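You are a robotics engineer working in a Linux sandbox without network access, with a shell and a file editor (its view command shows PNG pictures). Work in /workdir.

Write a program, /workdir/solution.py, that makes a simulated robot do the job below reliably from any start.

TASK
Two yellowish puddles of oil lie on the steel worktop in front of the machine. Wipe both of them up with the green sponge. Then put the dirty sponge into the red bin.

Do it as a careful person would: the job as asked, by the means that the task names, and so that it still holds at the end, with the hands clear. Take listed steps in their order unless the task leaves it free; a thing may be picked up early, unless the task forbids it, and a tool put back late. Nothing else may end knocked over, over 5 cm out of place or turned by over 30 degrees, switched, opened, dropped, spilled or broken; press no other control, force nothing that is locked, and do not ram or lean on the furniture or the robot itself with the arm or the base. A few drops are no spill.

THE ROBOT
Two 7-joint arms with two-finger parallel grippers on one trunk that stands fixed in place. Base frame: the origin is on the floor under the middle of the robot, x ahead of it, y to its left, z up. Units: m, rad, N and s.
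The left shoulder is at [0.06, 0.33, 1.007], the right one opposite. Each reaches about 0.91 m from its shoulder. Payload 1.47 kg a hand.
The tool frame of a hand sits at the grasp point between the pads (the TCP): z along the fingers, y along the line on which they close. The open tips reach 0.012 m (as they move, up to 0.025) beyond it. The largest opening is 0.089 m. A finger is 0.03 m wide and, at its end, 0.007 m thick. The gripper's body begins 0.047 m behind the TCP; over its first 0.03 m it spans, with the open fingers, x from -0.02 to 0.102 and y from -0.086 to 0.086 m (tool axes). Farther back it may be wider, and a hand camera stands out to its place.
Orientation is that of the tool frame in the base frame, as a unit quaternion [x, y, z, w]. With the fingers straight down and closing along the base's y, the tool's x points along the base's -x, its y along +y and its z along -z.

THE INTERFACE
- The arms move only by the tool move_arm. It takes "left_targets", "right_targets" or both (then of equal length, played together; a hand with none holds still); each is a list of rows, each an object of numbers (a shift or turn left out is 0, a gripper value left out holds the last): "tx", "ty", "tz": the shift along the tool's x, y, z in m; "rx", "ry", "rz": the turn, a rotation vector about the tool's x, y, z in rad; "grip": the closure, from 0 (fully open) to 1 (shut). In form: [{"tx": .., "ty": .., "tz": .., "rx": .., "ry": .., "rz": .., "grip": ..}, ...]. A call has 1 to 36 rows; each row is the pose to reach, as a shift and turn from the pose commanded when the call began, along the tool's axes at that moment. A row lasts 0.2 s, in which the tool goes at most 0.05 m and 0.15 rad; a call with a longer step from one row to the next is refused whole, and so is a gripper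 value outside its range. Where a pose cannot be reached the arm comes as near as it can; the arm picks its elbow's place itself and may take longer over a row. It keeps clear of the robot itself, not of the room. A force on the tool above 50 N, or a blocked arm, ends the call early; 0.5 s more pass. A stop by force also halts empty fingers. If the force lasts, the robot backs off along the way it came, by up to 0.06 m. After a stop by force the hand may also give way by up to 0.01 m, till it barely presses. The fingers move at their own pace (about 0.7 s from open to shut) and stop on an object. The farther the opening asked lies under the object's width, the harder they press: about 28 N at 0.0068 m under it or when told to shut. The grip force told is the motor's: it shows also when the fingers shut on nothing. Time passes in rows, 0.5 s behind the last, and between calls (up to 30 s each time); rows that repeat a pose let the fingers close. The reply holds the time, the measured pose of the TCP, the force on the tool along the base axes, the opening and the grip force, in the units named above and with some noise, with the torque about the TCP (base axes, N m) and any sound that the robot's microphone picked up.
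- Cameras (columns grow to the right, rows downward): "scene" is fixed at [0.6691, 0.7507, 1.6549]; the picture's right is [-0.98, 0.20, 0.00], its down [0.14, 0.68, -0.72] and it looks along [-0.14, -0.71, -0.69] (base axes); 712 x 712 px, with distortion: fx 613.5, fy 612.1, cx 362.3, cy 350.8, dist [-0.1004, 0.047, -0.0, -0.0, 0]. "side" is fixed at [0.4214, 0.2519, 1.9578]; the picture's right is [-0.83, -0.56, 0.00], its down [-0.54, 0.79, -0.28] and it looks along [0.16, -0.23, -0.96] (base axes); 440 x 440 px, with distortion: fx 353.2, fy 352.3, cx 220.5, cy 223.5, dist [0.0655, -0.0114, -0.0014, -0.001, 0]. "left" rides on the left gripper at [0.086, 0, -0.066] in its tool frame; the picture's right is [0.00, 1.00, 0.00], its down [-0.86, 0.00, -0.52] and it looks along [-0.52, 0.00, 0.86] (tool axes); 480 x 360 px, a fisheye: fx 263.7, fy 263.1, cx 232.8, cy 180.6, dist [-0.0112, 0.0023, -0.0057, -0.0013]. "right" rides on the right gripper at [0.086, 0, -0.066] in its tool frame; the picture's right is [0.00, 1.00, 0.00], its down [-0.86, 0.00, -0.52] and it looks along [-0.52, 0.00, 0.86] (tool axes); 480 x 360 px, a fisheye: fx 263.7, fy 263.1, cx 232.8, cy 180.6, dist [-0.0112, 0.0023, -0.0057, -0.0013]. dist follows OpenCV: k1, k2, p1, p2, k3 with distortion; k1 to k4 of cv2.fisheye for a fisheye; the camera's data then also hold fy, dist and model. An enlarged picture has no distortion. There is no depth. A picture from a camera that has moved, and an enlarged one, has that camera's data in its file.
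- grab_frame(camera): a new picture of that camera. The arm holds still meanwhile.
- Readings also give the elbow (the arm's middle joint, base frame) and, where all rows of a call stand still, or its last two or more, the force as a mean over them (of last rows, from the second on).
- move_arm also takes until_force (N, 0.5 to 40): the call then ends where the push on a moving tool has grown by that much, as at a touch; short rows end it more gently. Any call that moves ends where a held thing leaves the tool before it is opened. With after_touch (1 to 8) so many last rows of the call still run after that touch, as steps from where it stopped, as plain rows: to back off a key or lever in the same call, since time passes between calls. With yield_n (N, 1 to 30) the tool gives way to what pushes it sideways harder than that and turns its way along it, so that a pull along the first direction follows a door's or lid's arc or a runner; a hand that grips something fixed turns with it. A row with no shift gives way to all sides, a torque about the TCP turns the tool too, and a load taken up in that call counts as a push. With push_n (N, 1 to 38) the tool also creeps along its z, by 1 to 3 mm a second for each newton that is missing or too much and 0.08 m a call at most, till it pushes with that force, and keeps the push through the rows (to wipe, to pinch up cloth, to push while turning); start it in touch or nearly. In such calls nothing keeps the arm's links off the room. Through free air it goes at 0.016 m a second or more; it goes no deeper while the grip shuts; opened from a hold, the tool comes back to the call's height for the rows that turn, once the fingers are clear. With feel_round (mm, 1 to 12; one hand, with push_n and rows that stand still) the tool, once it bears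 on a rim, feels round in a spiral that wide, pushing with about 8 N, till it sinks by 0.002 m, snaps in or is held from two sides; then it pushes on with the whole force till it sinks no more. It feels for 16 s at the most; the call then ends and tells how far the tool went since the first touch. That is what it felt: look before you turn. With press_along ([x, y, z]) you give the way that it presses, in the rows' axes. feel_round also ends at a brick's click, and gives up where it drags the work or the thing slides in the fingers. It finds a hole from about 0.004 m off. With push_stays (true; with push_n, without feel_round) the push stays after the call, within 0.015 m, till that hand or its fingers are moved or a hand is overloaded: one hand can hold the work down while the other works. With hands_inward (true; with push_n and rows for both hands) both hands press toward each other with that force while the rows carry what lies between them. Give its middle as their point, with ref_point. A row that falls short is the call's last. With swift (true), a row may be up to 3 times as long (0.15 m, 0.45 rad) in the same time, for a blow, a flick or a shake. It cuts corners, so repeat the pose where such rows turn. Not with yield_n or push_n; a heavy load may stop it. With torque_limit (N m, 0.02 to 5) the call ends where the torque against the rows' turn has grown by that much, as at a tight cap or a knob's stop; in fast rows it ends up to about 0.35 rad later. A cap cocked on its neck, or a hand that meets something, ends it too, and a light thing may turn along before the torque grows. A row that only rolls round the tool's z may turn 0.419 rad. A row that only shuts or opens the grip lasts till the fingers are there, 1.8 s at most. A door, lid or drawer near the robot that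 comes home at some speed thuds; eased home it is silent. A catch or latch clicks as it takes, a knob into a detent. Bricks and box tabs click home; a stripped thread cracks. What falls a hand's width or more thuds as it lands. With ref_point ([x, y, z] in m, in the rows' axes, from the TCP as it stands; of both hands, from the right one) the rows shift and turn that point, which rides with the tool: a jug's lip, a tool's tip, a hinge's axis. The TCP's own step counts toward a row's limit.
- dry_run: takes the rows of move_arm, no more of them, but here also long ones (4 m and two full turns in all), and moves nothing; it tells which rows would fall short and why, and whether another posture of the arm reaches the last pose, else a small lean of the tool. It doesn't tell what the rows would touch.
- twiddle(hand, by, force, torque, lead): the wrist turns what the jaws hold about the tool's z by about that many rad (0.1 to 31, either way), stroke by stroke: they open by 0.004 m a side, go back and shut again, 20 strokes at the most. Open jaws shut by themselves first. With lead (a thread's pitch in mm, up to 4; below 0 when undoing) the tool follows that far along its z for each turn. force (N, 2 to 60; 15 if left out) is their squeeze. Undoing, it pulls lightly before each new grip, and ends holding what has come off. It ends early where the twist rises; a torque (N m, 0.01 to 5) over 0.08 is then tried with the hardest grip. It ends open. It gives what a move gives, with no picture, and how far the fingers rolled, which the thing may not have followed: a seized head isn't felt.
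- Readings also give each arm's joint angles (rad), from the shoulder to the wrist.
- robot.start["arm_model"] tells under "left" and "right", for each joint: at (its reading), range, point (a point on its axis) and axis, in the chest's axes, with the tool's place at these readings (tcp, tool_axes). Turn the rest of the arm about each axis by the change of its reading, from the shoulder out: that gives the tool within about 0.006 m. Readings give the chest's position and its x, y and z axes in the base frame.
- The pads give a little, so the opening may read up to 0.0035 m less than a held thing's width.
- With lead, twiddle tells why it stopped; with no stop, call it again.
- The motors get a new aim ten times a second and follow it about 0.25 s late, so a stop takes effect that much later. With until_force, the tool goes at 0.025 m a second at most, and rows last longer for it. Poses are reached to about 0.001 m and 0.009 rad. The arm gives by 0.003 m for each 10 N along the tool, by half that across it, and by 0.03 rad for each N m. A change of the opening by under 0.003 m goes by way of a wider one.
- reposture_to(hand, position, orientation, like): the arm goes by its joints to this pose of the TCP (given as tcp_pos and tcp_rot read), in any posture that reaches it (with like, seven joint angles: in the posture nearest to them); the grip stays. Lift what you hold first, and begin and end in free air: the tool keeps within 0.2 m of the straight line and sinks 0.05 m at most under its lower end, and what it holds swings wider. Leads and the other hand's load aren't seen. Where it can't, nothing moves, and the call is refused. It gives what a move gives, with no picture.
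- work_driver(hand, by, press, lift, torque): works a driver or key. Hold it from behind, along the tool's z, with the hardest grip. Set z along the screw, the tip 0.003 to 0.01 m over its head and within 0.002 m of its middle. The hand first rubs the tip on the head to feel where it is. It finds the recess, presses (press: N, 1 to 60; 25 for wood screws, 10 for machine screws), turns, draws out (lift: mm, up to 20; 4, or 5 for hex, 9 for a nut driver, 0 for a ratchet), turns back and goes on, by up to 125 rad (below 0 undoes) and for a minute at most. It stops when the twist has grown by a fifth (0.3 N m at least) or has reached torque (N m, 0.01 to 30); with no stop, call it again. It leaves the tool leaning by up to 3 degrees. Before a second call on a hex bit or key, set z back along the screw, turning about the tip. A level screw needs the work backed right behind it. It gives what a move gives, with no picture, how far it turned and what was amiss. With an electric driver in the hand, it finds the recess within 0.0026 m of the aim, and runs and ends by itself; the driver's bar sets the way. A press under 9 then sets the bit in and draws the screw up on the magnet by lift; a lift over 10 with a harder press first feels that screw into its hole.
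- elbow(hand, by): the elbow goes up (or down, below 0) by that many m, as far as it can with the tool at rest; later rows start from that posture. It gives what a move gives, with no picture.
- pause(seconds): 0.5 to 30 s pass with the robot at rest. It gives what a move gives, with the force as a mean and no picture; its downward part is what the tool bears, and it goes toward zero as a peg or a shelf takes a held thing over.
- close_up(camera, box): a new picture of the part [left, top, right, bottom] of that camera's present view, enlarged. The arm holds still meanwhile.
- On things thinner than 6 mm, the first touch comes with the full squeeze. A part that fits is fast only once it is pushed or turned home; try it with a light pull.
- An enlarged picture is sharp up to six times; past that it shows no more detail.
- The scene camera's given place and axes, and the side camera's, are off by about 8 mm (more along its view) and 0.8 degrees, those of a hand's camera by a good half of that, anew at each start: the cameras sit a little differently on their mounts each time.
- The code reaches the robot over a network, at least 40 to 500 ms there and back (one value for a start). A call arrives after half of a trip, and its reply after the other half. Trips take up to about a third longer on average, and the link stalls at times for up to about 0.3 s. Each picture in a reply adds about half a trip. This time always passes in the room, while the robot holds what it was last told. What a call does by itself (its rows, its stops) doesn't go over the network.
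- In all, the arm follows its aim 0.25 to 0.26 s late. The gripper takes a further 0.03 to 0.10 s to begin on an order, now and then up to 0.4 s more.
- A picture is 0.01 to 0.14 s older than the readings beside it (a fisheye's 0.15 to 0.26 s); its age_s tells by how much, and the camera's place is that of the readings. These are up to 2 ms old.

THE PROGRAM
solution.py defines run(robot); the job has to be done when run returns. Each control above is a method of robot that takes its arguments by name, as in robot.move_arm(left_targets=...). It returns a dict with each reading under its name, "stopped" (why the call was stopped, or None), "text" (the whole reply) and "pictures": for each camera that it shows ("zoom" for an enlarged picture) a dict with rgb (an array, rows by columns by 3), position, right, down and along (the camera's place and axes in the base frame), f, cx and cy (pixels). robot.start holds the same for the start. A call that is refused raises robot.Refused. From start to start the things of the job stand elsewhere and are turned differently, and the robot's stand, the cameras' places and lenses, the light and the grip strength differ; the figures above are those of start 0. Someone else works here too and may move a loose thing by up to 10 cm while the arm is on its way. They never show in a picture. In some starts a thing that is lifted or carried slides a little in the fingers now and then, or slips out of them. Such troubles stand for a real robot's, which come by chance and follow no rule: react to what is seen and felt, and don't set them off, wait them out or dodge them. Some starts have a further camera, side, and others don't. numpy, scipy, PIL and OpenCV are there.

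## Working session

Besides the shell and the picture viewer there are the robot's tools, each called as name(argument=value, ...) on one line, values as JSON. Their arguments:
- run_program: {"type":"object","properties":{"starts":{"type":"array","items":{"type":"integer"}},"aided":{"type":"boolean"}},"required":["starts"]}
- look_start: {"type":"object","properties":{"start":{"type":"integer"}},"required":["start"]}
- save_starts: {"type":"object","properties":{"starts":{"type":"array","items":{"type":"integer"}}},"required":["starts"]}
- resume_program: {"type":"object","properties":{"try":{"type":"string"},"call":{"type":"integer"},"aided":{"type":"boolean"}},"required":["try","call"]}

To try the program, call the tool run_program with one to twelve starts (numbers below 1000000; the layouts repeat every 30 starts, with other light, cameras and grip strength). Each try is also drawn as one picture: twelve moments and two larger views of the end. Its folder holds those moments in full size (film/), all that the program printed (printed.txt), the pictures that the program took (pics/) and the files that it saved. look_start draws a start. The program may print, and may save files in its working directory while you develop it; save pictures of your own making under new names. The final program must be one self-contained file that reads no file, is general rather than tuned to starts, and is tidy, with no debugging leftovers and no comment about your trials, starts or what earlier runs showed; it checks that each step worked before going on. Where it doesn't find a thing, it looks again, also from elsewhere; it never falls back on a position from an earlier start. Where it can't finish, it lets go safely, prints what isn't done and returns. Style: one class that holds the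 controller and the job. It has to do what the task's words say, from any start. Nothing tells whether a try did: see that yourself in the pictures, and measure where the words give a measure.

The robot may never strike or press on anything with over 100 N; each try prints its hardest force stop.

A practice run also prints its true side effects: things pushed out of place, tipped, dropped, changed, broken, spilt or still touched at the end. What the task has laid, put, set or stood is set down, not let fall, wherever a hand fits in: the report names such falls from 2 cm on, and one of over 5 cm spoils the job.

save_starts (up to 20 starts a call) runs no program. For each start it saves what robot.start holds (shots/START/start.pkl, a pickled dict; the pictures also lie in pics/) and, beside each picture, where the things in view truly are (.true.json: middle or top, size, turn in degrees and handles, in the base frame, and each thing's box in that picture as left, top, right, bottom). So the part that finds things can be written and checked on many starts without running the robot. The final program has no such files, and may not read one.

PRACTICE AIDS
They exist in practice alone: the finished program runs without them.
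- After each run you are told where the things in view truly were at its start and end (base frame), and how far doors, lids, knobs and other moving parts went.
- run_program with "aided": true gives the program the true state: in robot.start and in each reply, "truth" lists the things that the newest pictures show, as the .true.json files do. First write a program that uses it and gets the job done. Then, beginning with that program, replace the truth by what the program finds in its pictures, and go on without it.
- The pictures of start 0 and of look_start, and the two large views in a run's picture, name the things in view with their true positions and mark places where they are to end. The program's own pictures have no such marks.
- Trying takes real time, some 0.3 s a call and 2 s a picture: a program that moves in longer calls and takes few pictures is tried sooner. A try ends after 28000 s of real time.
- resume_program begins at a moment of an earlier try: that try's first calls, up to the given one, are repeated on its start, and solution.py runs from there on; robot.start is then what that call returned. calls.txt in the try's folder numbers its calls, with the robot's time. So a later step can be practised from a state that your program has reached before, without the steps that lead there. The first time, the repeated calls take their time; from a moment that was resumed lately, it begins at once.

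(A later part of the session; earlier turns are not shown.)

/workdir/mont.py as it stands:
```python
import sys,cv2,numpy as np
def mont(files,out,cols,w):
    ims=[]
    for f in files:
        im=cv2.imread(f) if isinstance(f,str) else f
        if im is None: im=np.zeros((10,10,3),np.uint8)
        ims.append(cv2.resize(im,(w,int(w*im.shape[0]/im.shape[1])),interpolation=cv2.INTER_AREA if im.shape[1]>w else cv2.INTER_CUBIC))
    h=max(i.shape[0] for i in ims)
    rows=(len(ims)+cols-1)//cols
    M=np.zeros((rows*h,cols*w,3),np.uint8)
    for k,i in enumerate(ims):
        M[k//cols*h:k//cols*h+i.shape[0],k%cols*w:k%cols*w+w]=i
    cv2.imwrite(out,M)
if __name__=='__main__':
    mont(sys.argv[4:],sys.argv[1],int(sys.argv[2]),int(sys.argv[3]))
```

View /workdir/m1.png

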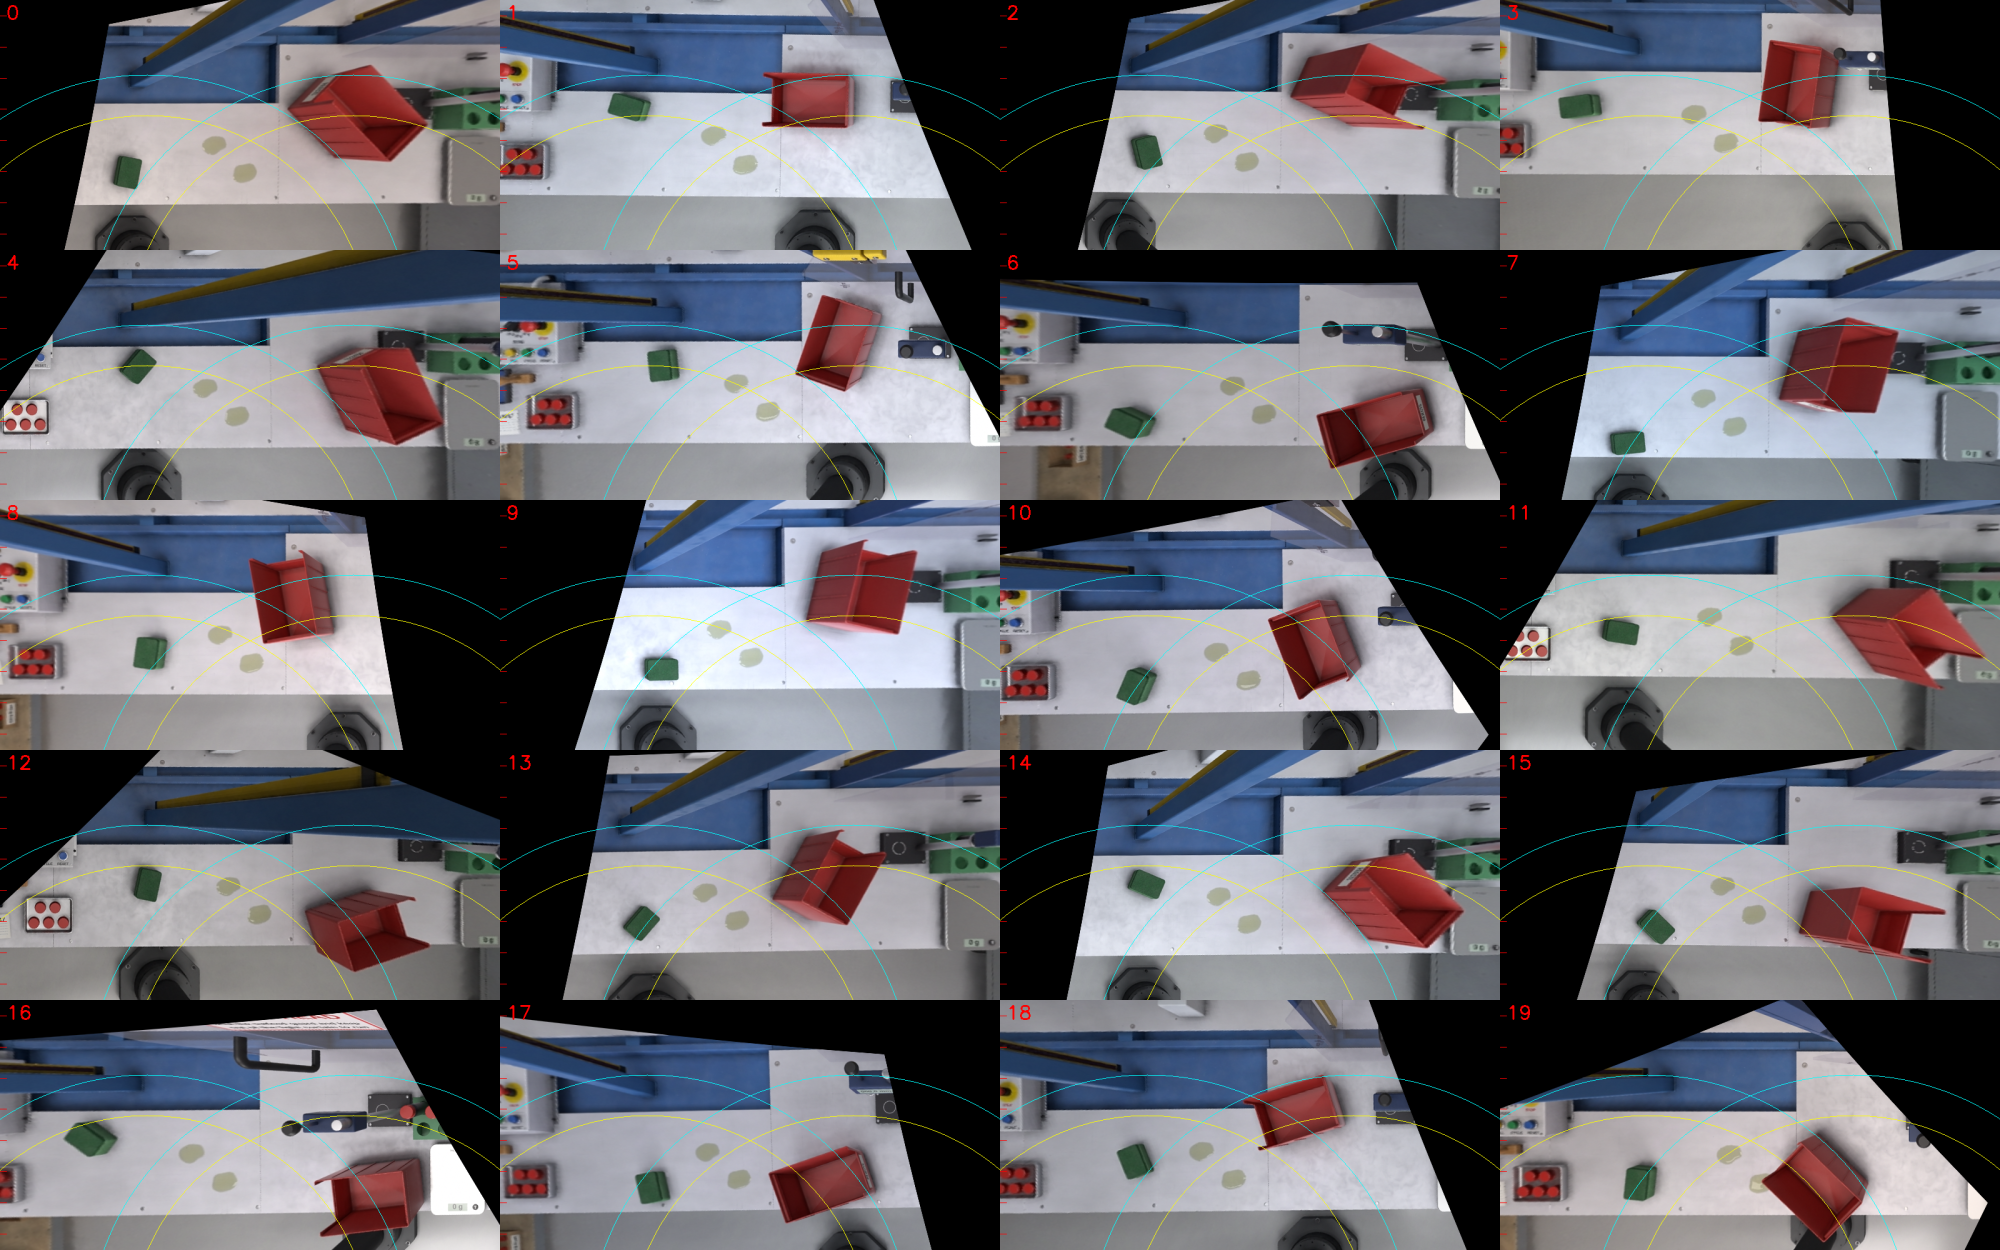

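View /workdir/m2.png

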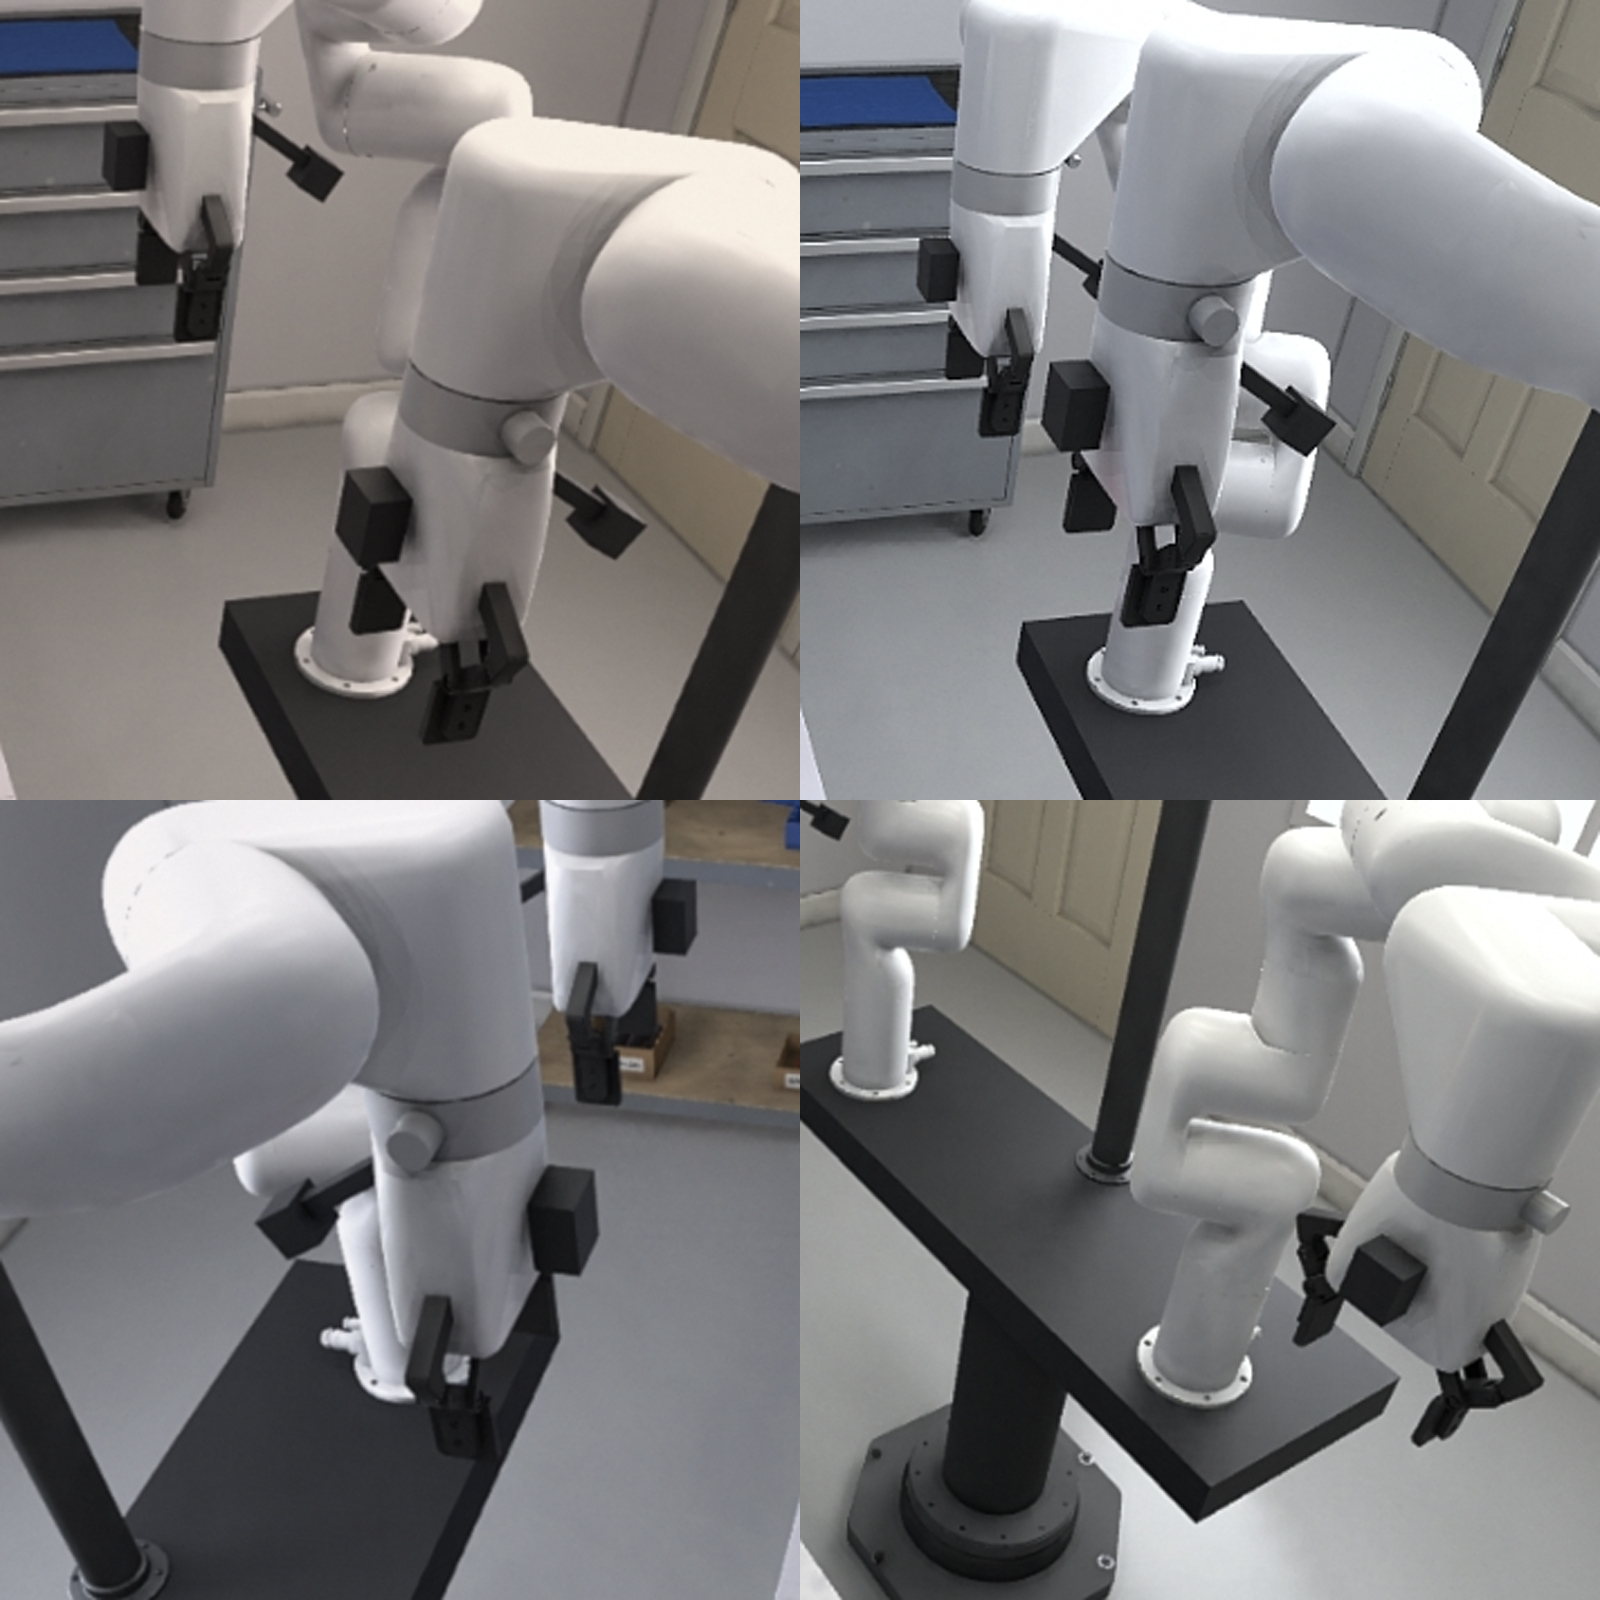

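```bash
cd /workdir; cat > base.py <<'E'
import numpy as np, cv2, json
from scipy.spatial.transform import Rotation as Rot
TOP=0.82
def project(p,X):
    X=np.asarray(X,float)
    d=X-np.asarray(p['position'])
    x,y,z=d@np.asarray(p['right']),d@np.asarray(p['down']),d@np.asarray(p['along'])
    k=p.get('dist')
    if p.get('model')=='fisheye':
        r=np.hypot(x,y)+1e-12;t=np.arctan2(r,z);t2=t*t
        s=t*(1+t2*(k[0]+t2*(k[1]+t2*(k[2]+t2*k[3]))))/r
        a,b=x*s,y*s
    else:
        a,b=x/z,y/z
        if k is not None:
            r2=a*a+b*b;s=1+r2*(k[0]+r2*(k[1]+r2*k[4]))
            a,b=a*s+2*k[2]*a*b+k[3]*(r2+2*a*a),b*s+k[2]*(r2+2*b*b)+2*k[3]*a*b
    return np.stack([p['cx']+p['f']*a,p['cy']+p.get('fy',p['f'])*b],-1)
def orient(yaw,lean=(0,0)):
    return Rot.from_rotvec([lean[1],-lean[0],0])*Rot.from_euler('z',yaw)*Rot.from_euler('x',np.pi)
def heading(a): return np.array([np.cos(a),np.sin(a)])
def wrap(a): return (a+np.pi)%(2*np.pi)-np.pi
class Base:
    def __init__(s,robot):
        s.robot=robot;s.r=robot.start;s.model=robot.start['arm_model']
    def call(s,name,**k):
        r=getattr(s.robot,name)(**k)
        if 'left_tcp_pos' in r: s.r=r
        return r
    def pos(s,h): return np.array(s.r[h+'_tcp_pos'])
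    def rot(s,h): return Rot.from_quat(s.r[h+'_tcp_rot'])
    def pose(s,h):
        p=s.pos(h);R=s.rot(h);z=R.apply([0,0,1])
        n=np.hypot(z[0],z[1]);lean=z[:2]*np.arctan2(n,-z[2])/max(n,1e-9)
        x=(Rot.from_rotvec([lean[1],-lean[0],0]).inv()*R).apply([1,0,0])
        yaw=np.arctan2(x[1],x[0])
        sh=s.model[h]['point'][0]
        g=np.arctan2(p[1]-sh[1],p[0]-sh[0])+np.sign(s.model[h]['axis'][6][2])*s.r[h+'_joint angles'][6]
        return np.r_[p,g+wrap(yaw-g),lean]
    def rows(s,h,poses,grip=None):
        p,R=s.pos(h),s.rot(h).inv();out=[]
        for q in poses:
            t=R.apply(q[:3]-p);w=(R*orient(q[3],q[4:6])).as_rotvec()
            row=dict(zip(('tx','ty','tz','rx','ry','rz'),map(float,np.r_[t,w])))
            if grip is not None: row['grip']=grip
            out.append(row)
        return out
    def path(s,h,*ways,step=0.04,turn=0.12):
        a=s.pose(h);out=[]
        for b in ways:
            b=np.array(b,float);d=b-a
            n=max(1,int(np.ceil(max(np.linalg.norm(d[:3])/step,np.linalg.norm(d[3:])/turn))))
            out+=[a+d*(i+1)/n for i in range(n)];a=b
        return out
    def go(s,h,*ways,step=0.04,turn=0.12,grip=None,**k):
        P=s.path(h,*ways,step=step,turn=turn)
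        while P:
            m=24 if np.abs(P[:36][-1][3]-s.pose(h)[3])>2.9 else 36
            r=s.call('move_arm',**{h+'_targets':s.rows(h,P[:m],grip)},**k);P=P[m:]
            if r['stopped']: break
        print('go',h,np.round(s.pose(h),3),'want',np.round(ways[-1],3),'F',s.r[h+'_ft_force'],'T',s.r[h+'_torque'],'w',s.r[h+'_width'],s.r[h+'_grasp_force'],'stop',r['stopped'],'pics',list(r.get('pictures',{})),'t',s.r['time'])
        return r
    def grip(s,h,g):
        r=s.call('move_arm',**{h+'_targets':[{'grip':g}]})
        print('grip',g,s.r[h+'_width'],s.r[h+'_grasp_force'],s.r[h+'_ft_force'])
        return r
    def zoom(s,pts,cam='scene',pad=10):
        uv=project(s.robot.start['pictures'][cam],pts);c=(uv.min(0)+uv.max(0))/2;h=np.ptp(uv,axis=0).max()/2+pad
        return s.call('close_up',camera=cam,box=[int(c[0]-h),int(c[1]-h),int(c[0]+h),int(c[1]+h)])
    def truth(s,name):
        r=s.call('grab_frame',camera='scene')
        T=r['truth']
        if isinstance(T,dict): T=T['things']
        for t in T:
            if t['name']==name: return t
E
cat > e1.py <<'E'
def run(robot):
    s=Base(robot);h='left'
    print(type(robot.start['truth']),robot.start['truth'])
    t=s.truth('sponge');c=np.array(t['corners'])
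    e=max([c[1,:2]-c[0,:2],c[2,:2]-c[1,:2]],key=np.linalg.norm);yaw=(np.arctan2(e[1],e[0])+np.pi/2)%np.pi-np.pi/2
    C=np.array(t['centre']);al=np.radians(20);lean=al*heading(yaw)
    r=s.go(h,[C[0],C[1],1.0,yaw,*lean]);print(r['text'])
    r=s.call('grab_frame',camera='left');print(r['text'],r.keys())
    s.go(h,[C[0],C[1],0.90,yaw,*lean]);s.call('grab_frame',camera='left')
    s.go(h,[C[0],C[1],0.853,yaw,*lean],step=0.02);s.call('grab_frame',camera='left')
    box=C+np.array([[-.08,-.08,0],[.08,.08,.05],[.08,-.08,0],[-.08,.08,0]])
    for g in (.3,.38,.45,.55,.7,1.0):
        s.grip(h,g)
    s.zoom(box);s.call('grab_frame',camera='left');print(s.truth('sponge'))
    s.go(h,[C[0],C[1],0.90,yaw,*lean],step=0.02);s.zoom(box);print(s.truth('sponge'))
    P=np.array([0.685,0.115]);yaw=-0.33;lean=al*heading(yaw)
    pb=np.array([[0.55,-0.05,0.82],[0.77,0.2,0.82],[0.55,0.2,0.82],[0.77,-0.05,0.82]])
    s.zoom(pb)
    s.go(h,[*P,0.89,yaw,*lean]);s.call('grab_frame',camera='left')
    r=s.go(h,[*P,0.84,yaw,*lean],step=0.005,until_force=3);print(r['text'])
    for i in range(5):
        q=s.pose(h);q[2]-=0.002
        s.go(h,q,q,q)
        if s.r[h+'_ft_force'][2]>20: break
    s.zoom(pb);print(s.truth('sponge'))
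    s.go(h,[*P,0.90,yaw,*lean],[P[0],P[1]-0.0,0.97,yaw,*lean])
    s.zoom(pb);s.call('grab_frame',camera='left')
E
cat base.py e1.py > solution.py
```

```text
(no output)
```

run_program(starts=[0], aided=true)

```text
start 0: the program ran to its end; ended at 45 s after 34 calls; force stops 0; side effects: sponge is still touched; picture: runs/002_start0/film.png
truly, at the start (base frame, m): sponge middle [0.586, 0.387, 0.836]; reject bin middle [0.756, -0.264, 0.882], turned 135.0 degrees
truly, at the end (base frame, m): sponge middle [0.682, 0.122, 0.924]; reject bin middle [0.756, -0.264, 0.882], turned 135.0 degrees
truly, parts that move: reset button slides from 0 (shut) to 4 (open) mm: -0 at the start, -0 to -0 on the way, -0 at the end; cycle button slides from 0 (shut) to 4 (open) mm: -0 at the start, -0 to -0 on the way, -0 at the end; emergency stop button slides from 0 (shut) to 8 (open) mm: 0 at the start, 0 to 0 on the way, 0 at the end; fill button slides from 0 (shut) to 4 (open) mm: -0 at the start, -0 to -0 on the way, -0 at the end; dose dial turns from 0 (shut) to 90 (open) degrees: 0 at the start, 0 to 0 on the way, 0 at the end; head up button slides from 0 (shut) to 4 (open) mm: -0 at the start, -0 to -0 on the way, -0 at the end
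11 ] want [ 0.685  0.115  0.84  -0.33   0.33  -0.113] F [-1.2, -0.8, 1.8] T [0.01, -0.02, -0.02] w 0.0044 16.6 stop stopped in row 4 (left hand): the force on the tool changed by as much as was asked; the commanded pose now lies on the row's line, as far along as the tool got pics [] t 32.7
time: 32.7
left_tcp_pos: [0.6855, 0.1146, 0.8787]
left_tcp_rot: [0.972, -0.163, 0.169, 0.027]
left_ft_force: [-1.2, -0.8, 1.8]
left_torque: [0.01, -0.02, -0.02]
left_width: 0.0044
left_grasp_force: 16.6
left_joint angles: [0.731, 0.565, -0.463, 1.709, 0.407, 0.602, -0.257]
left_elbow: [0.2195, 0.2158, 1.2295]
right_tcp_pos: [0.36, -0.1527, 1.2501]
right_tcp_rot: [0.0, 1.0, 0.0, 0.001]
right_ft_force: [0.3, -0.4, 0.5]
right_torque: [0.0, -0.03, -0.01]
right_width: 0.0889
right_grasp_force: 0.2
right_joint angles: [1.133, -0.283, -0.436, 1.457, -0.129, 1.939, -2.475]
right_elbow: [0.0668, -0.3731, 1.3014]
left joints allow a turn about the tool's z of: [3.665, -3.665]
chest position: [0.0001, 0.0, 1.007]
chest axes: [[1.0, 0.0, 0.0001], [0.0, 1.0, 0.0], [-0.0001, 0.0, 1.0]]
stopped in row 4 (left hand): the force on the tool changed by as much as was asked; the commanded pose now lies on the row's line, as far along as the tool got
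go left [ 0.685  0.115  0.878 -0.332  0.326 -0.11 ] want [ 0.686  0.115  0.877 -0.332  0.326 -0.11 ] F [0.1, -1.2, 2.4] T [0.05, -0.01, 0.0] w 0.0044 17.2 stop None pics [] t 34.3
go left [ 0.685  0.115  0.876 -0.33   0.328 -0.112] want [ 0.685  0.115  0.876 -0.332  0.326 -0.11 ] F [-0.9, -1.0, 4.6] T [0.04, -0.03, -0.02] w 0.0044 17.9 stop None pics [] t 35.8
go left [ 0.685  0.115  0.875 -0.33   0.328 -0.112] want [ 0.685  0.115  0.874 -0.33   0.328 -0.112] F [-1.1, -0.4, 4.1] T [0.03, -0.01, -0.02] w 0.0044 16.6 stop None pics [] t 37.4
go left [ 0.685  0.115  0.874 -0.331  0.33  -0.112] want [ 0.685  0.115  0.873 -0.33   0.328 -0.112] F [-1.6, -0.7, 6.3] T [0.01, -0.07, 0.0] w 0.0044 16.8 stop None pics [] t 38.9
go left [ 0.685  0.115  0.873 -0.331  0.332 -0.114] want [ 0.685  0.115  0.872 -0.331  0.33  -0.112] F [-1.3, -0.9, 6.4] T [0.05, -0.02, -0.07] w 0.0044 16.6 stop None pics [] t 40.3
{'name': 'sponge', 'centre': [0.684, 0.123, 0.838], 'corners': [[0.726, 0.152, 0.823], [0.642, 0.155, 0.828], [0.647, 0.092, 0.845], [0.726, 0.089, 0.828]], 'top_z': 0.866}
go left [ 0.684  0.115  0.966 -0.33   0.33  -0.11 ] want [ 0.685  0.115  0.97  -0.33   0.33  -0.113] F [0.1, 0.0, 0.0] T [0.06, -0.02, -0.01] w 0.0044 16.5 stop None pics [] t 43.2
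```

```bash
cd /workdir; ls runs/002_start0 runs/002_start0/pics; grep -v '^left_\|^right_\|^chest' runs/002_start0/printed.txt | cut -c1-330 | head -32; python3 mont.py m1.png 4 480 $(ls runs/002_start0/pics/*.png | grep -v 'scene\|side\|000_')
```

```text
runs/002_start0:
calls.txt
film
film.png
pics
printed.txt
solution.py

runs/002_start0/pics:
000_left.json
000_left.png
000_right.json
000_right.png
000_scene.json
000_scene.png
000_side.json
000_side.png
001_scene.json
001_scene.png
005_left.json
005_left.png
007_left.json
007_left.png
010_left.json
010_left.png
018_zoom.json
018_zoom.png
020_left.json
020_left.png
021_scene.json
021_scene.png
023_zoom.json
023_zoom.png
024_scene.json
024_scene.png
025_zoom.json
025_zoom.png
027_left.json
027_left.png
036_zoom.json
036_zoom.png
037_scene.json
037_scene.png
039_zoom.json
039_zoom.png
040_left.json
040_left.png
<class 'list'> [{'name': 'sponge', 'centre': [0.586, 0.387, 0.836], 'corners': [[0.636, 0.408, 0.823], [0.548, 0.425, 0.823], [0.536, 0.366, 0.823], [0.624, 0.349, 0.837]], 'top_z': 0.852}, {'name': 'reject bin', 'centre': [0.756, -0.264, 0.882], 'size': [0.15, 0.235, 0.125], 'yaw': 135.0, 'tilt': 0, 'foot_top_z': [0.82, 0.945],
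go left [ 0.586  0.386  0.999 -0.185  0.343 -0.064] want [ 0.586  0.387  1.    -0.191  0.343 -0.066] F [0.4, 1.1, 1.1] T [0.0, 0.01, -0.01] w 0.0888 0.1 stop None pics [] t 7.5
time: 7.5
left joints allow a turn about the tool's z of: [2.618, -3.316]
taken dict_keys(['stopped', 'text', 'taken', 'truth', 'pictures'])
go left [ 0.587  0.387  0.9   -0.193  0.341 -0.067] want [ 0.586  0.387  0.9   -0.191  0.343 -0.066] F [0.2, 1.1, 0.3] T [0.0, 0.0, 0.0] w 0.0888 0.1 stop None pics [] t 9.8
go left [ 0.586  0.387  0.853 -0.193  0.345 -0.064] want [ 0.586  0.387  0.853 -0.191  0.343 -0.066] F [-0.5, -1.0, 0.1] T [0.02, -0.03, -0.03] w 0.0888 0.0 stop None pics [] t 12.0
grip 0.3 0.0624 1.4 [-0.8, 1.1, -0.3]
grip 0.38 0.0545 5.2 [-0.6, 0.1, 2.9]
grip 0.45 0.05 6.0 [-1.0, -0.5, 2.5]
grip 0.55 0.0422 8.7 [-1.4, -0.4, 4.6]
grip 0.7 0.0305 13.5 [-1.6, 0.7, 5.9]
grip 1.0 0.0213 25.6 [-1.1, 0.4, 8.8]
{'name': 'sponge', 'centre': [0.589, 0.387, 0.837], 'corners': [[0.636, 0.405, 0.831], [0.556, 0.426, 0.826], [0.541, 0.369, 0.831], [0.621, 0.349, 0.826]], 'top_z': 0.853}
go left [ 0.585  0.386  0.895 -0.191  0.338 -0.071] want [ 0.586  0.387  0.9   -0.191  0.343 -0.066] F [0.9, 0.4, 0.1] T [-0.02, 0.0, -0.02] w 0.0195 21.1 stop None pics [] t 25.8
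{'name': 'sponge', 'centre': [0.586, 0.39, 0.858], 'corners': [[0.629, 0.417, 0.864], [0.552, 0.423, 0.849], [0.548, 0.359, 0.86], [0.624, 0.354, 0.853]], 'top_z': 0.883}
go left [ 0.683  0.114  0.888 -0.33   0.326 -0.109] want [ 0.685  0.115  0.89  -0.33   0.33  -0.113] F [-0.6, 0.6, 0.2] T [0.12, -0.06, 0.02] w 0.0044 17.7 stop None pics [] t 30.3
go left [ 0.686  0.115  0.879 -0.332  0.326 -0.11 ] want [ 0.685  0.115  0.84  -0.33   0.33  -0.113] F [-1.2, -0.8, 1.8] T [0.01, -0.02, -0.02] w 0.0044 16.6 stop stopped in row 4 (left hand): the force on the tool changed by as much as was asked; the commanded pose now lies on the row's line, as far along as the tool got pics [
time: 32.7
left joints allow a turn about the tool's z of: [3.665, -3.665]
stopped in row 4 (left hand): the force on the tool changed by as much as was asked; the commanded pose now lies on the row's line, as far along as the tool got
go left [ 0.685  0.115  0.878 -0.332  0.326 -0.11 ] want [ 0.686  0.115  0.877 -0.332  0.326 -0.11 ] F [0.1, -1.2, 2.4] T [0.05, -0.01, 0.0] w 0.0044 17.2 stop None pics [] t 34.3
go left [ 0.685  0.115  0.876 -0.33   0.328 -0.112] want [ 0.685  0.115  0.876 -0.332  0.326 -0.11 ] F [-0.9, -1.0, 4.6] T [0.04, -0.03, -0.02] w 0.0044 17.9 stop None pics [] t 35.8
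go left [ 0.685  0.115  0.875 -0.33   0.328 -0.112] want [ 0.685  0.115  0.874 -0.33   0.328 -0.112] F [-1.1, -0.4, 4.1] T [0.03, -0.01, -0.02] w 0.0044 16.6 stop None pics [] t 37.4
go left [ 0.685  0.115  0.874 -0.331  0.33  -0.112] want [ 0.685  0.115  0.873 -0.33   0.328 -0.112] F [-1.6, -0.7, 6.3] T [0.01, -0.07, 0.0] w 0.0044 16.8 stop None pics [] t 38.9
go left [ 0.685  0.115  0.873 -0.331  0.332 -0.114] want [ 0.685  0.115  0.872 -0.331  0.33  -0.112] F [-1.3, -0.9, 6.4] T [0.05, -0.02, -0.07] w 0.0044 16.6 stop None pics [] t 40.3
{'name': 'sponge', 'centre': [0.684, 0.123, 0.838], 'corners': [[0.726, 0.152, 0.823], [0.642, 0.155, 0.828], [0.647, 0.092, 0.845], [0.726, 0.089, 0.828]], 'top_z': 0.866}
go left [ 0.684  0.115  0.966 -0.33   0.33  -0.11 ] want [ 0.685  0.115  0.97  -0.33   0.33  -0.113] F [0.1, 0.0, 0.0] T [0.06, -0.02, -0.01] w 0.0044 16.5 stop None pics [] t 43.2
```

View /workdir/m1.png

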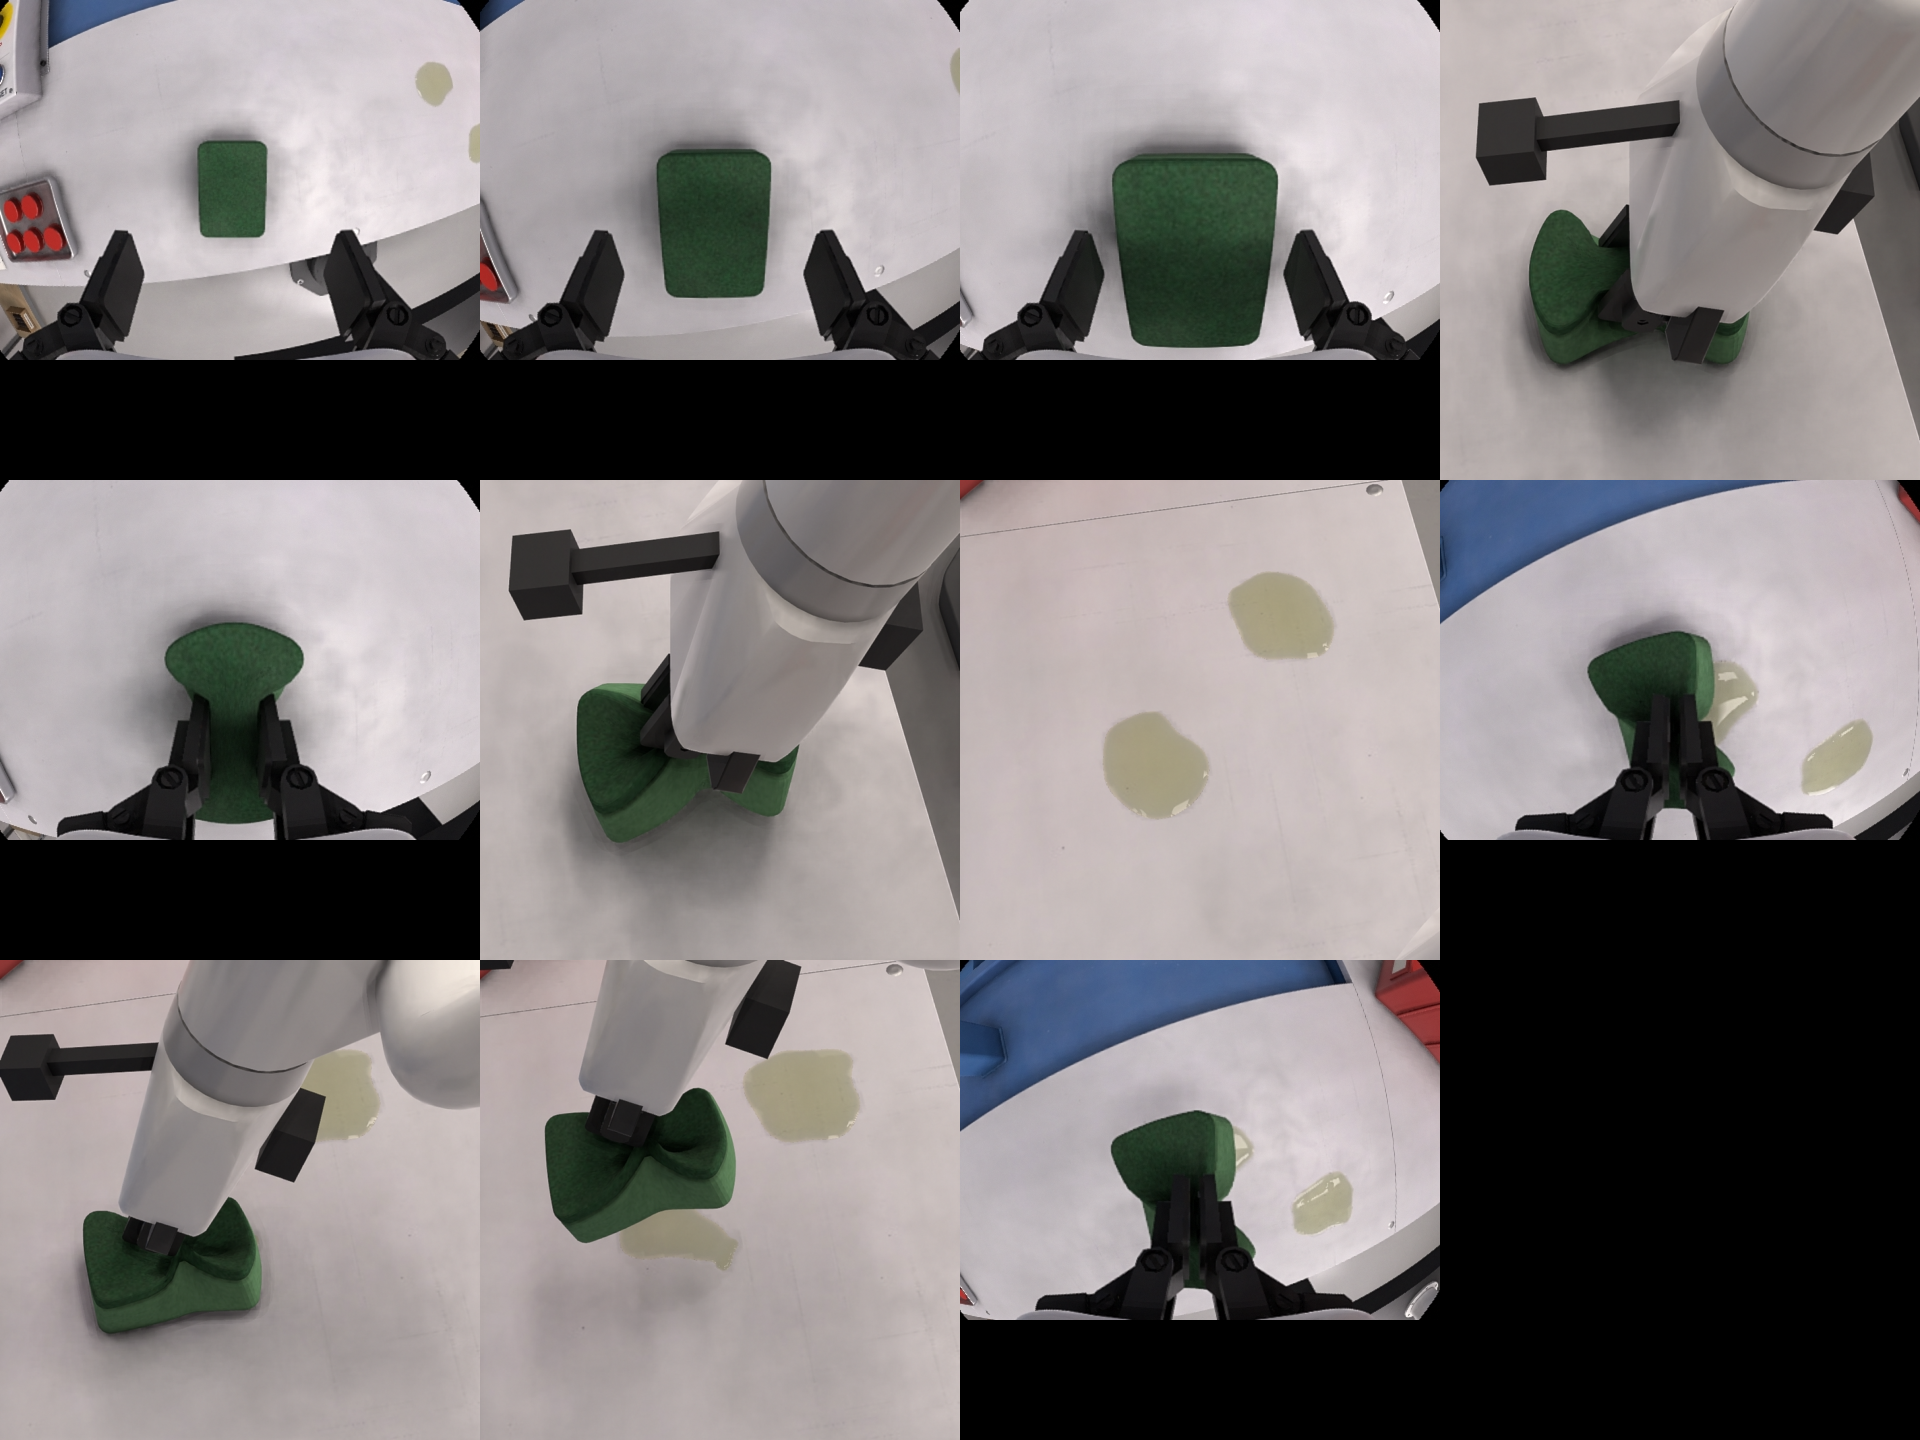

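```bash
cd /workdir; cat runs/002_start0/calls.txt | cut -c1-150 | head -14; cat runs/002_start0/pics/025_zoom.json; cat > e2.py <<'E'
def run(robot):
    s=Base(robot);h='left'
    t=s.truth('sponge');c=np.array(t['corners'])
    e=max([c[1,:2]-c[0,:2],c[2,:2]-c[1,:2]],key=np.linalg.norm);yaw=(np.arctan2(e[1],e[0])+np.pi/2)%np.pi-np.pi/2
    C=np.array(t['centre']);al=np.radians(20);lean=al*heading(yaw)
    s.go(h,[C[0],C[1],1.0,yaw,*lean],[C[0],C[1],0.90,yaw,*lean])
    s.go(h,[C[0],C[1],0.851,yaw,*lean],step=0.02)
    box=C+np.array([[-.08,-.08,0],[.08,.08,.05],[.08,-.08,0],[-.08,.08,0]])
    s.grip(h,0.5)
    s.go(h,[C[0],C[1],0.90,yaw,*lean],step=0.02);s.zoom(box);print(s.truth('sponge'))
    P=np.array([0.685,0.115]);yaw=-0.33;lean=al*heading(yaw)
    pb=np.array([[0.55,-0.05,0.82],[0.77,0.2,0.82],[0.55,0.2,0.82],[0.77,-0.05,0.82]])
    def look():
        q=s.pose(h);q[2]=0.9
        s.go(h,q,[0.68,0.36,0.93,yaw,*lean]);s.zoom(pb)
    s.zoom(pb)
    s.go(h,[*P,0.87,yaw,*lean]);s.call('grab_frame',camera='left')
    s.go(h,[*P,0.84,yaw,*lean],step=0.005,until_force=2)
    for i in range(5):
        q=s.pose(h);q[2]-=0.002
        s.go(h,q,q,q)
        if s.r[h+'_ft_force'][2]>6: break
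    z=s.pos(h)[2]
    s.call('pause',seconds=3);print(s.r['left_ft_force'],s.r['left_torque'])
    s.zoom(pb);print(s.truth('sponge'))
    look();s.call('grab_frame',camera='left')
    for k in range(2):
        s.go(h,[P[0],P[1]+0.07,0.88,yaw,*lean]);s.go(h,[P[0],P[1]+0.07,z,yaw,*lean],step=0.01)
        s.go(h,[P[0],P[1]-0.05,z,yaw,*lean],step=0.008);s.zoom(pb);s.call('grab_frame',camera='left')
        look()
    s.call('grab_frame',camera='left')
E
cat base.py e2.py > solution.py
```

```text
1 0.3 s grab_frame
2 6.4 s move_arm
3 7.5 s move_arm
4 7.9 s grab_frame
5 9.8 s move_arm
6 10.2 s grab_frame
7 12.0 s move_arm
8 12.4 s grab_frame
9 13.9 s move_arm
10 15.8 s move_arm
11 17.5 s move_arm
12 18.8 s move_arm
13 20.9 s move_arm
14 22.4 s move_arm
{"position": [0.6691, 0.7507, 1.6549], "right": [-0.98, 0.1988, 0.0], "down": [0.138, 0.6805, -0.7197], "along": [-0.1431, -0.7053, -0.6943], "f": 2622.1, "cx": 651.9, "cy": -18.1, "age_s": 0.113}
```

run_program(starts=[0], aided=true)

```text
start 0: the program ran to its end; ended at 67 s after 38 calls; force stops 0; side effects: sponge is still touched; picture: runs/003_start0/film.png
truly, at the start (base frame, m): sponge middle [0.586, 0.387, 0.836]; reject bin middle [0.756, -0.264, 0.882], turned 135.0 degrees
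truly, at the end (base frame, m): sponge middle [0.681, 0.355, 0.905]; reject bin middle [0.756, -0.264, 0.882], turned 135.0 degrees; reset button middle [0.776, 0.632, 0.883], slid to -0.0 (shut 0.0, open 0.004); red cap middle [0.561, 0.629, 0.83], turned -90.0 degrees; red cap middle [0.608, 0.655, 0.83], turned -90.0 degrees; emergency stop button middle [0.857, 0.64, 0.905], slid to 0.0 (shut 0.0, open 0.008); cycle button middle [0.776, 0.68, 0.883], slid to -0.0 (shut 0.0, open 0.004); cap tray middle [0.585, 0.675, 0.829], turned -90.0 degrees; red cap middle [0.561, 0.675, 0.83], turned -90.0 degrees; red cap middle [0.608, 0.701, 0.83], turned -90.0 degrees; fill button middle [0.776, 0.728, 0.883], slid to -0.0 (shut 0.0, open 0.004); red cap middle [0.561, 0.721, 0.83], turned -90.0 degrees; dose dial middle [0.855, 0.715, 0.888], turned to 0.0 degrees (shut 0.0, open 90.0); rubber stamp middle [0.69, 0.772, 0.859], turned -90.0 degrees; head up button middle [0.776, 0.776, 0.883], slid to -0.0 (shut 0.0, open 0.004)
truly, parts that move: reset button slides from 0 (shut) to 4 (open) mm: -0 at the start, -0 to -0 on the way, -0 at the end; cycle button slides from 0 (shut) to 4 (open) mm: -0 at the start, -0 to -0 on the way, -0 at the end; emergency stop button slides from 0 (shut) to 8 (open) mm: 0 at the start, 0 to 0 on the way, 0 at the end; fill button slides from 0 (shut) to 4 (open) mm: -0 at the start, -0 to -0 on the way, -0 at the end; dose dial turns from 0 (shut) to 90 (open) degrees: 0 at the start, 0 to 0 on the way, 0 at the end; head up button slides from 0 (shut) to 4 (open) mm: -0 at the start, -0 to -0 on the way, -0 at the end
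5] want [ 0.684  0.115  0.853 -0.332  0.325 -0.114] F [-1.2, -0.4, 3.1] T [0.02, 0.01, 0.01] w 0.0469 7.6 stop None pics [] t 22.8
go left [ 0.685  0.114  0.853 -0.33   0.327 -0.116] want [ 0.684  0.114  0.852 -0.33   0.325 -0.115] F [0.2, 0.2, 4.7] T [-0.01, 0.01, -0.02] w 0.0469 7.2 stop None pics [] t 24.4
go left [ 0.685  0.114  0.852 -0.331  0.331 -0.116] want [ 0.685  0.114  0.851 -0.33   0.327 -0.116] F [-0.3, 0.6, 5.8] T [0.04, -0.01, 0.02] w 0.0469 8.2 stop None pics [] t 25.8
go left [ 0.685  0.114  0.851 -0.331  0.337 -0.117] want [ 0.685  0.114  0.85  -0.331  0.331 -0.116] F [-0.3, 0.3, 7.2] T [0.0, 0.04, 0.01] w 0.0469 8.5 stop None pics [] t 27.8
[-1.1, 0.4, 7.3] [0.03, 0.0, -0.03]
{'name': 'sponge', 'centre': [0.685, 0.114, 0.836], 'corners': [[0.737, 0.128, 0.823], [0.653, 0.157, 0.823], [0.634, 0.1, 0.823], [0.717, 0.071, 0.823]], 'top_z': 0.852}
go left [ 0.68   0.359  0.927 -0.332  0.319 -0.115] want [ 0.68   0.36   0.93  -0.33   0.33  -0.113] F [-0.2, -0.4, -0.3] T [-0.02, -0.03, -0.02] w 0.0461 6.4 stop None pics [] t 36.6
go left [ 0.685  0.186  0.879 -0.326  0.334 -0.11 ] want [ 0.685  0.185  0.88  -0.33   0.33  -0.113] F [0.4, -0.3, 0.5] T [-0.03, 0.0, -0.01] w 0.0461 5.8 stop None pics [] t 40.5
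go left [ 0.686  0.186  0.853 -0.333  0.336 -0.111] want [ 0.685  0.185  0.851 -0.33   0.33  -0.113] F [-0.2, 0.2, 4.7] T [-0.07, 0.02, -0.01] w 0.0467 7.6 stop None pics [] t 42.0
go left [ 0.685  0.068  0.852 -0.326  0.328 -0.113] want [ 0.685  0.065  0.851 -0.33   0.33  -0.113] F [0.0, 2.0, 5.0] T [0.06, -0.03, -0.02] w 0.0467 7.3 stop None pics [] t 46.1
go left [ 0.68   0.354  0.926 -0.332  0.324 -0.109] want [ 0.68   0.36   0.93  -0.33   0.33  -0.113] F [-0.3, -0.6, 0.5] T [-0.04, 0.0, -0.01] w 0.0459 6.2 stop None pics [] t 51.2
go left [ 0.685  0.185  0.878 -0.333  0.331 -0.115] want [ 0.685  0.185  0.88  -0.33   0.33  -0.113] F [-0.1, 0.3, 0.1] T [0.01, 0.02, 0.03] w 0.0459 5.7 stop None pics [] t 54.5
go left [ 0.685  0.187  0.855 -0.325  0.336 -0.112] want [ 0.685  0.185  0.851 -0.33   0.33  -0.113] F [0.6, -0.7, 2.4] T [0.0, -0.03, -0.01] w 0.0465 6.8 stop None pics [] t 56.0
go left [ 0.686  0.066  0.853 -0.329  0.332 -0.11 ] want [ 0.685  0.065  0.851 -0.33   0.33  -0.113] F [-0.5, 1.8, 2.9] T [0.04, -0.05, 0.0] w 0.0465 7.2 stop None pics [] t 60.1
go left [ 0.68   0.355  0.926 -0.332  0.318 -0.121] want [ 0.68   0.36   0.93  -0.33   0.33  -0.113] F [0.1, 0.7, 0.2] T [-0.05, 0.02, -0.03] w 0.0462 6.4 stop None pics [] t 65.0
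```

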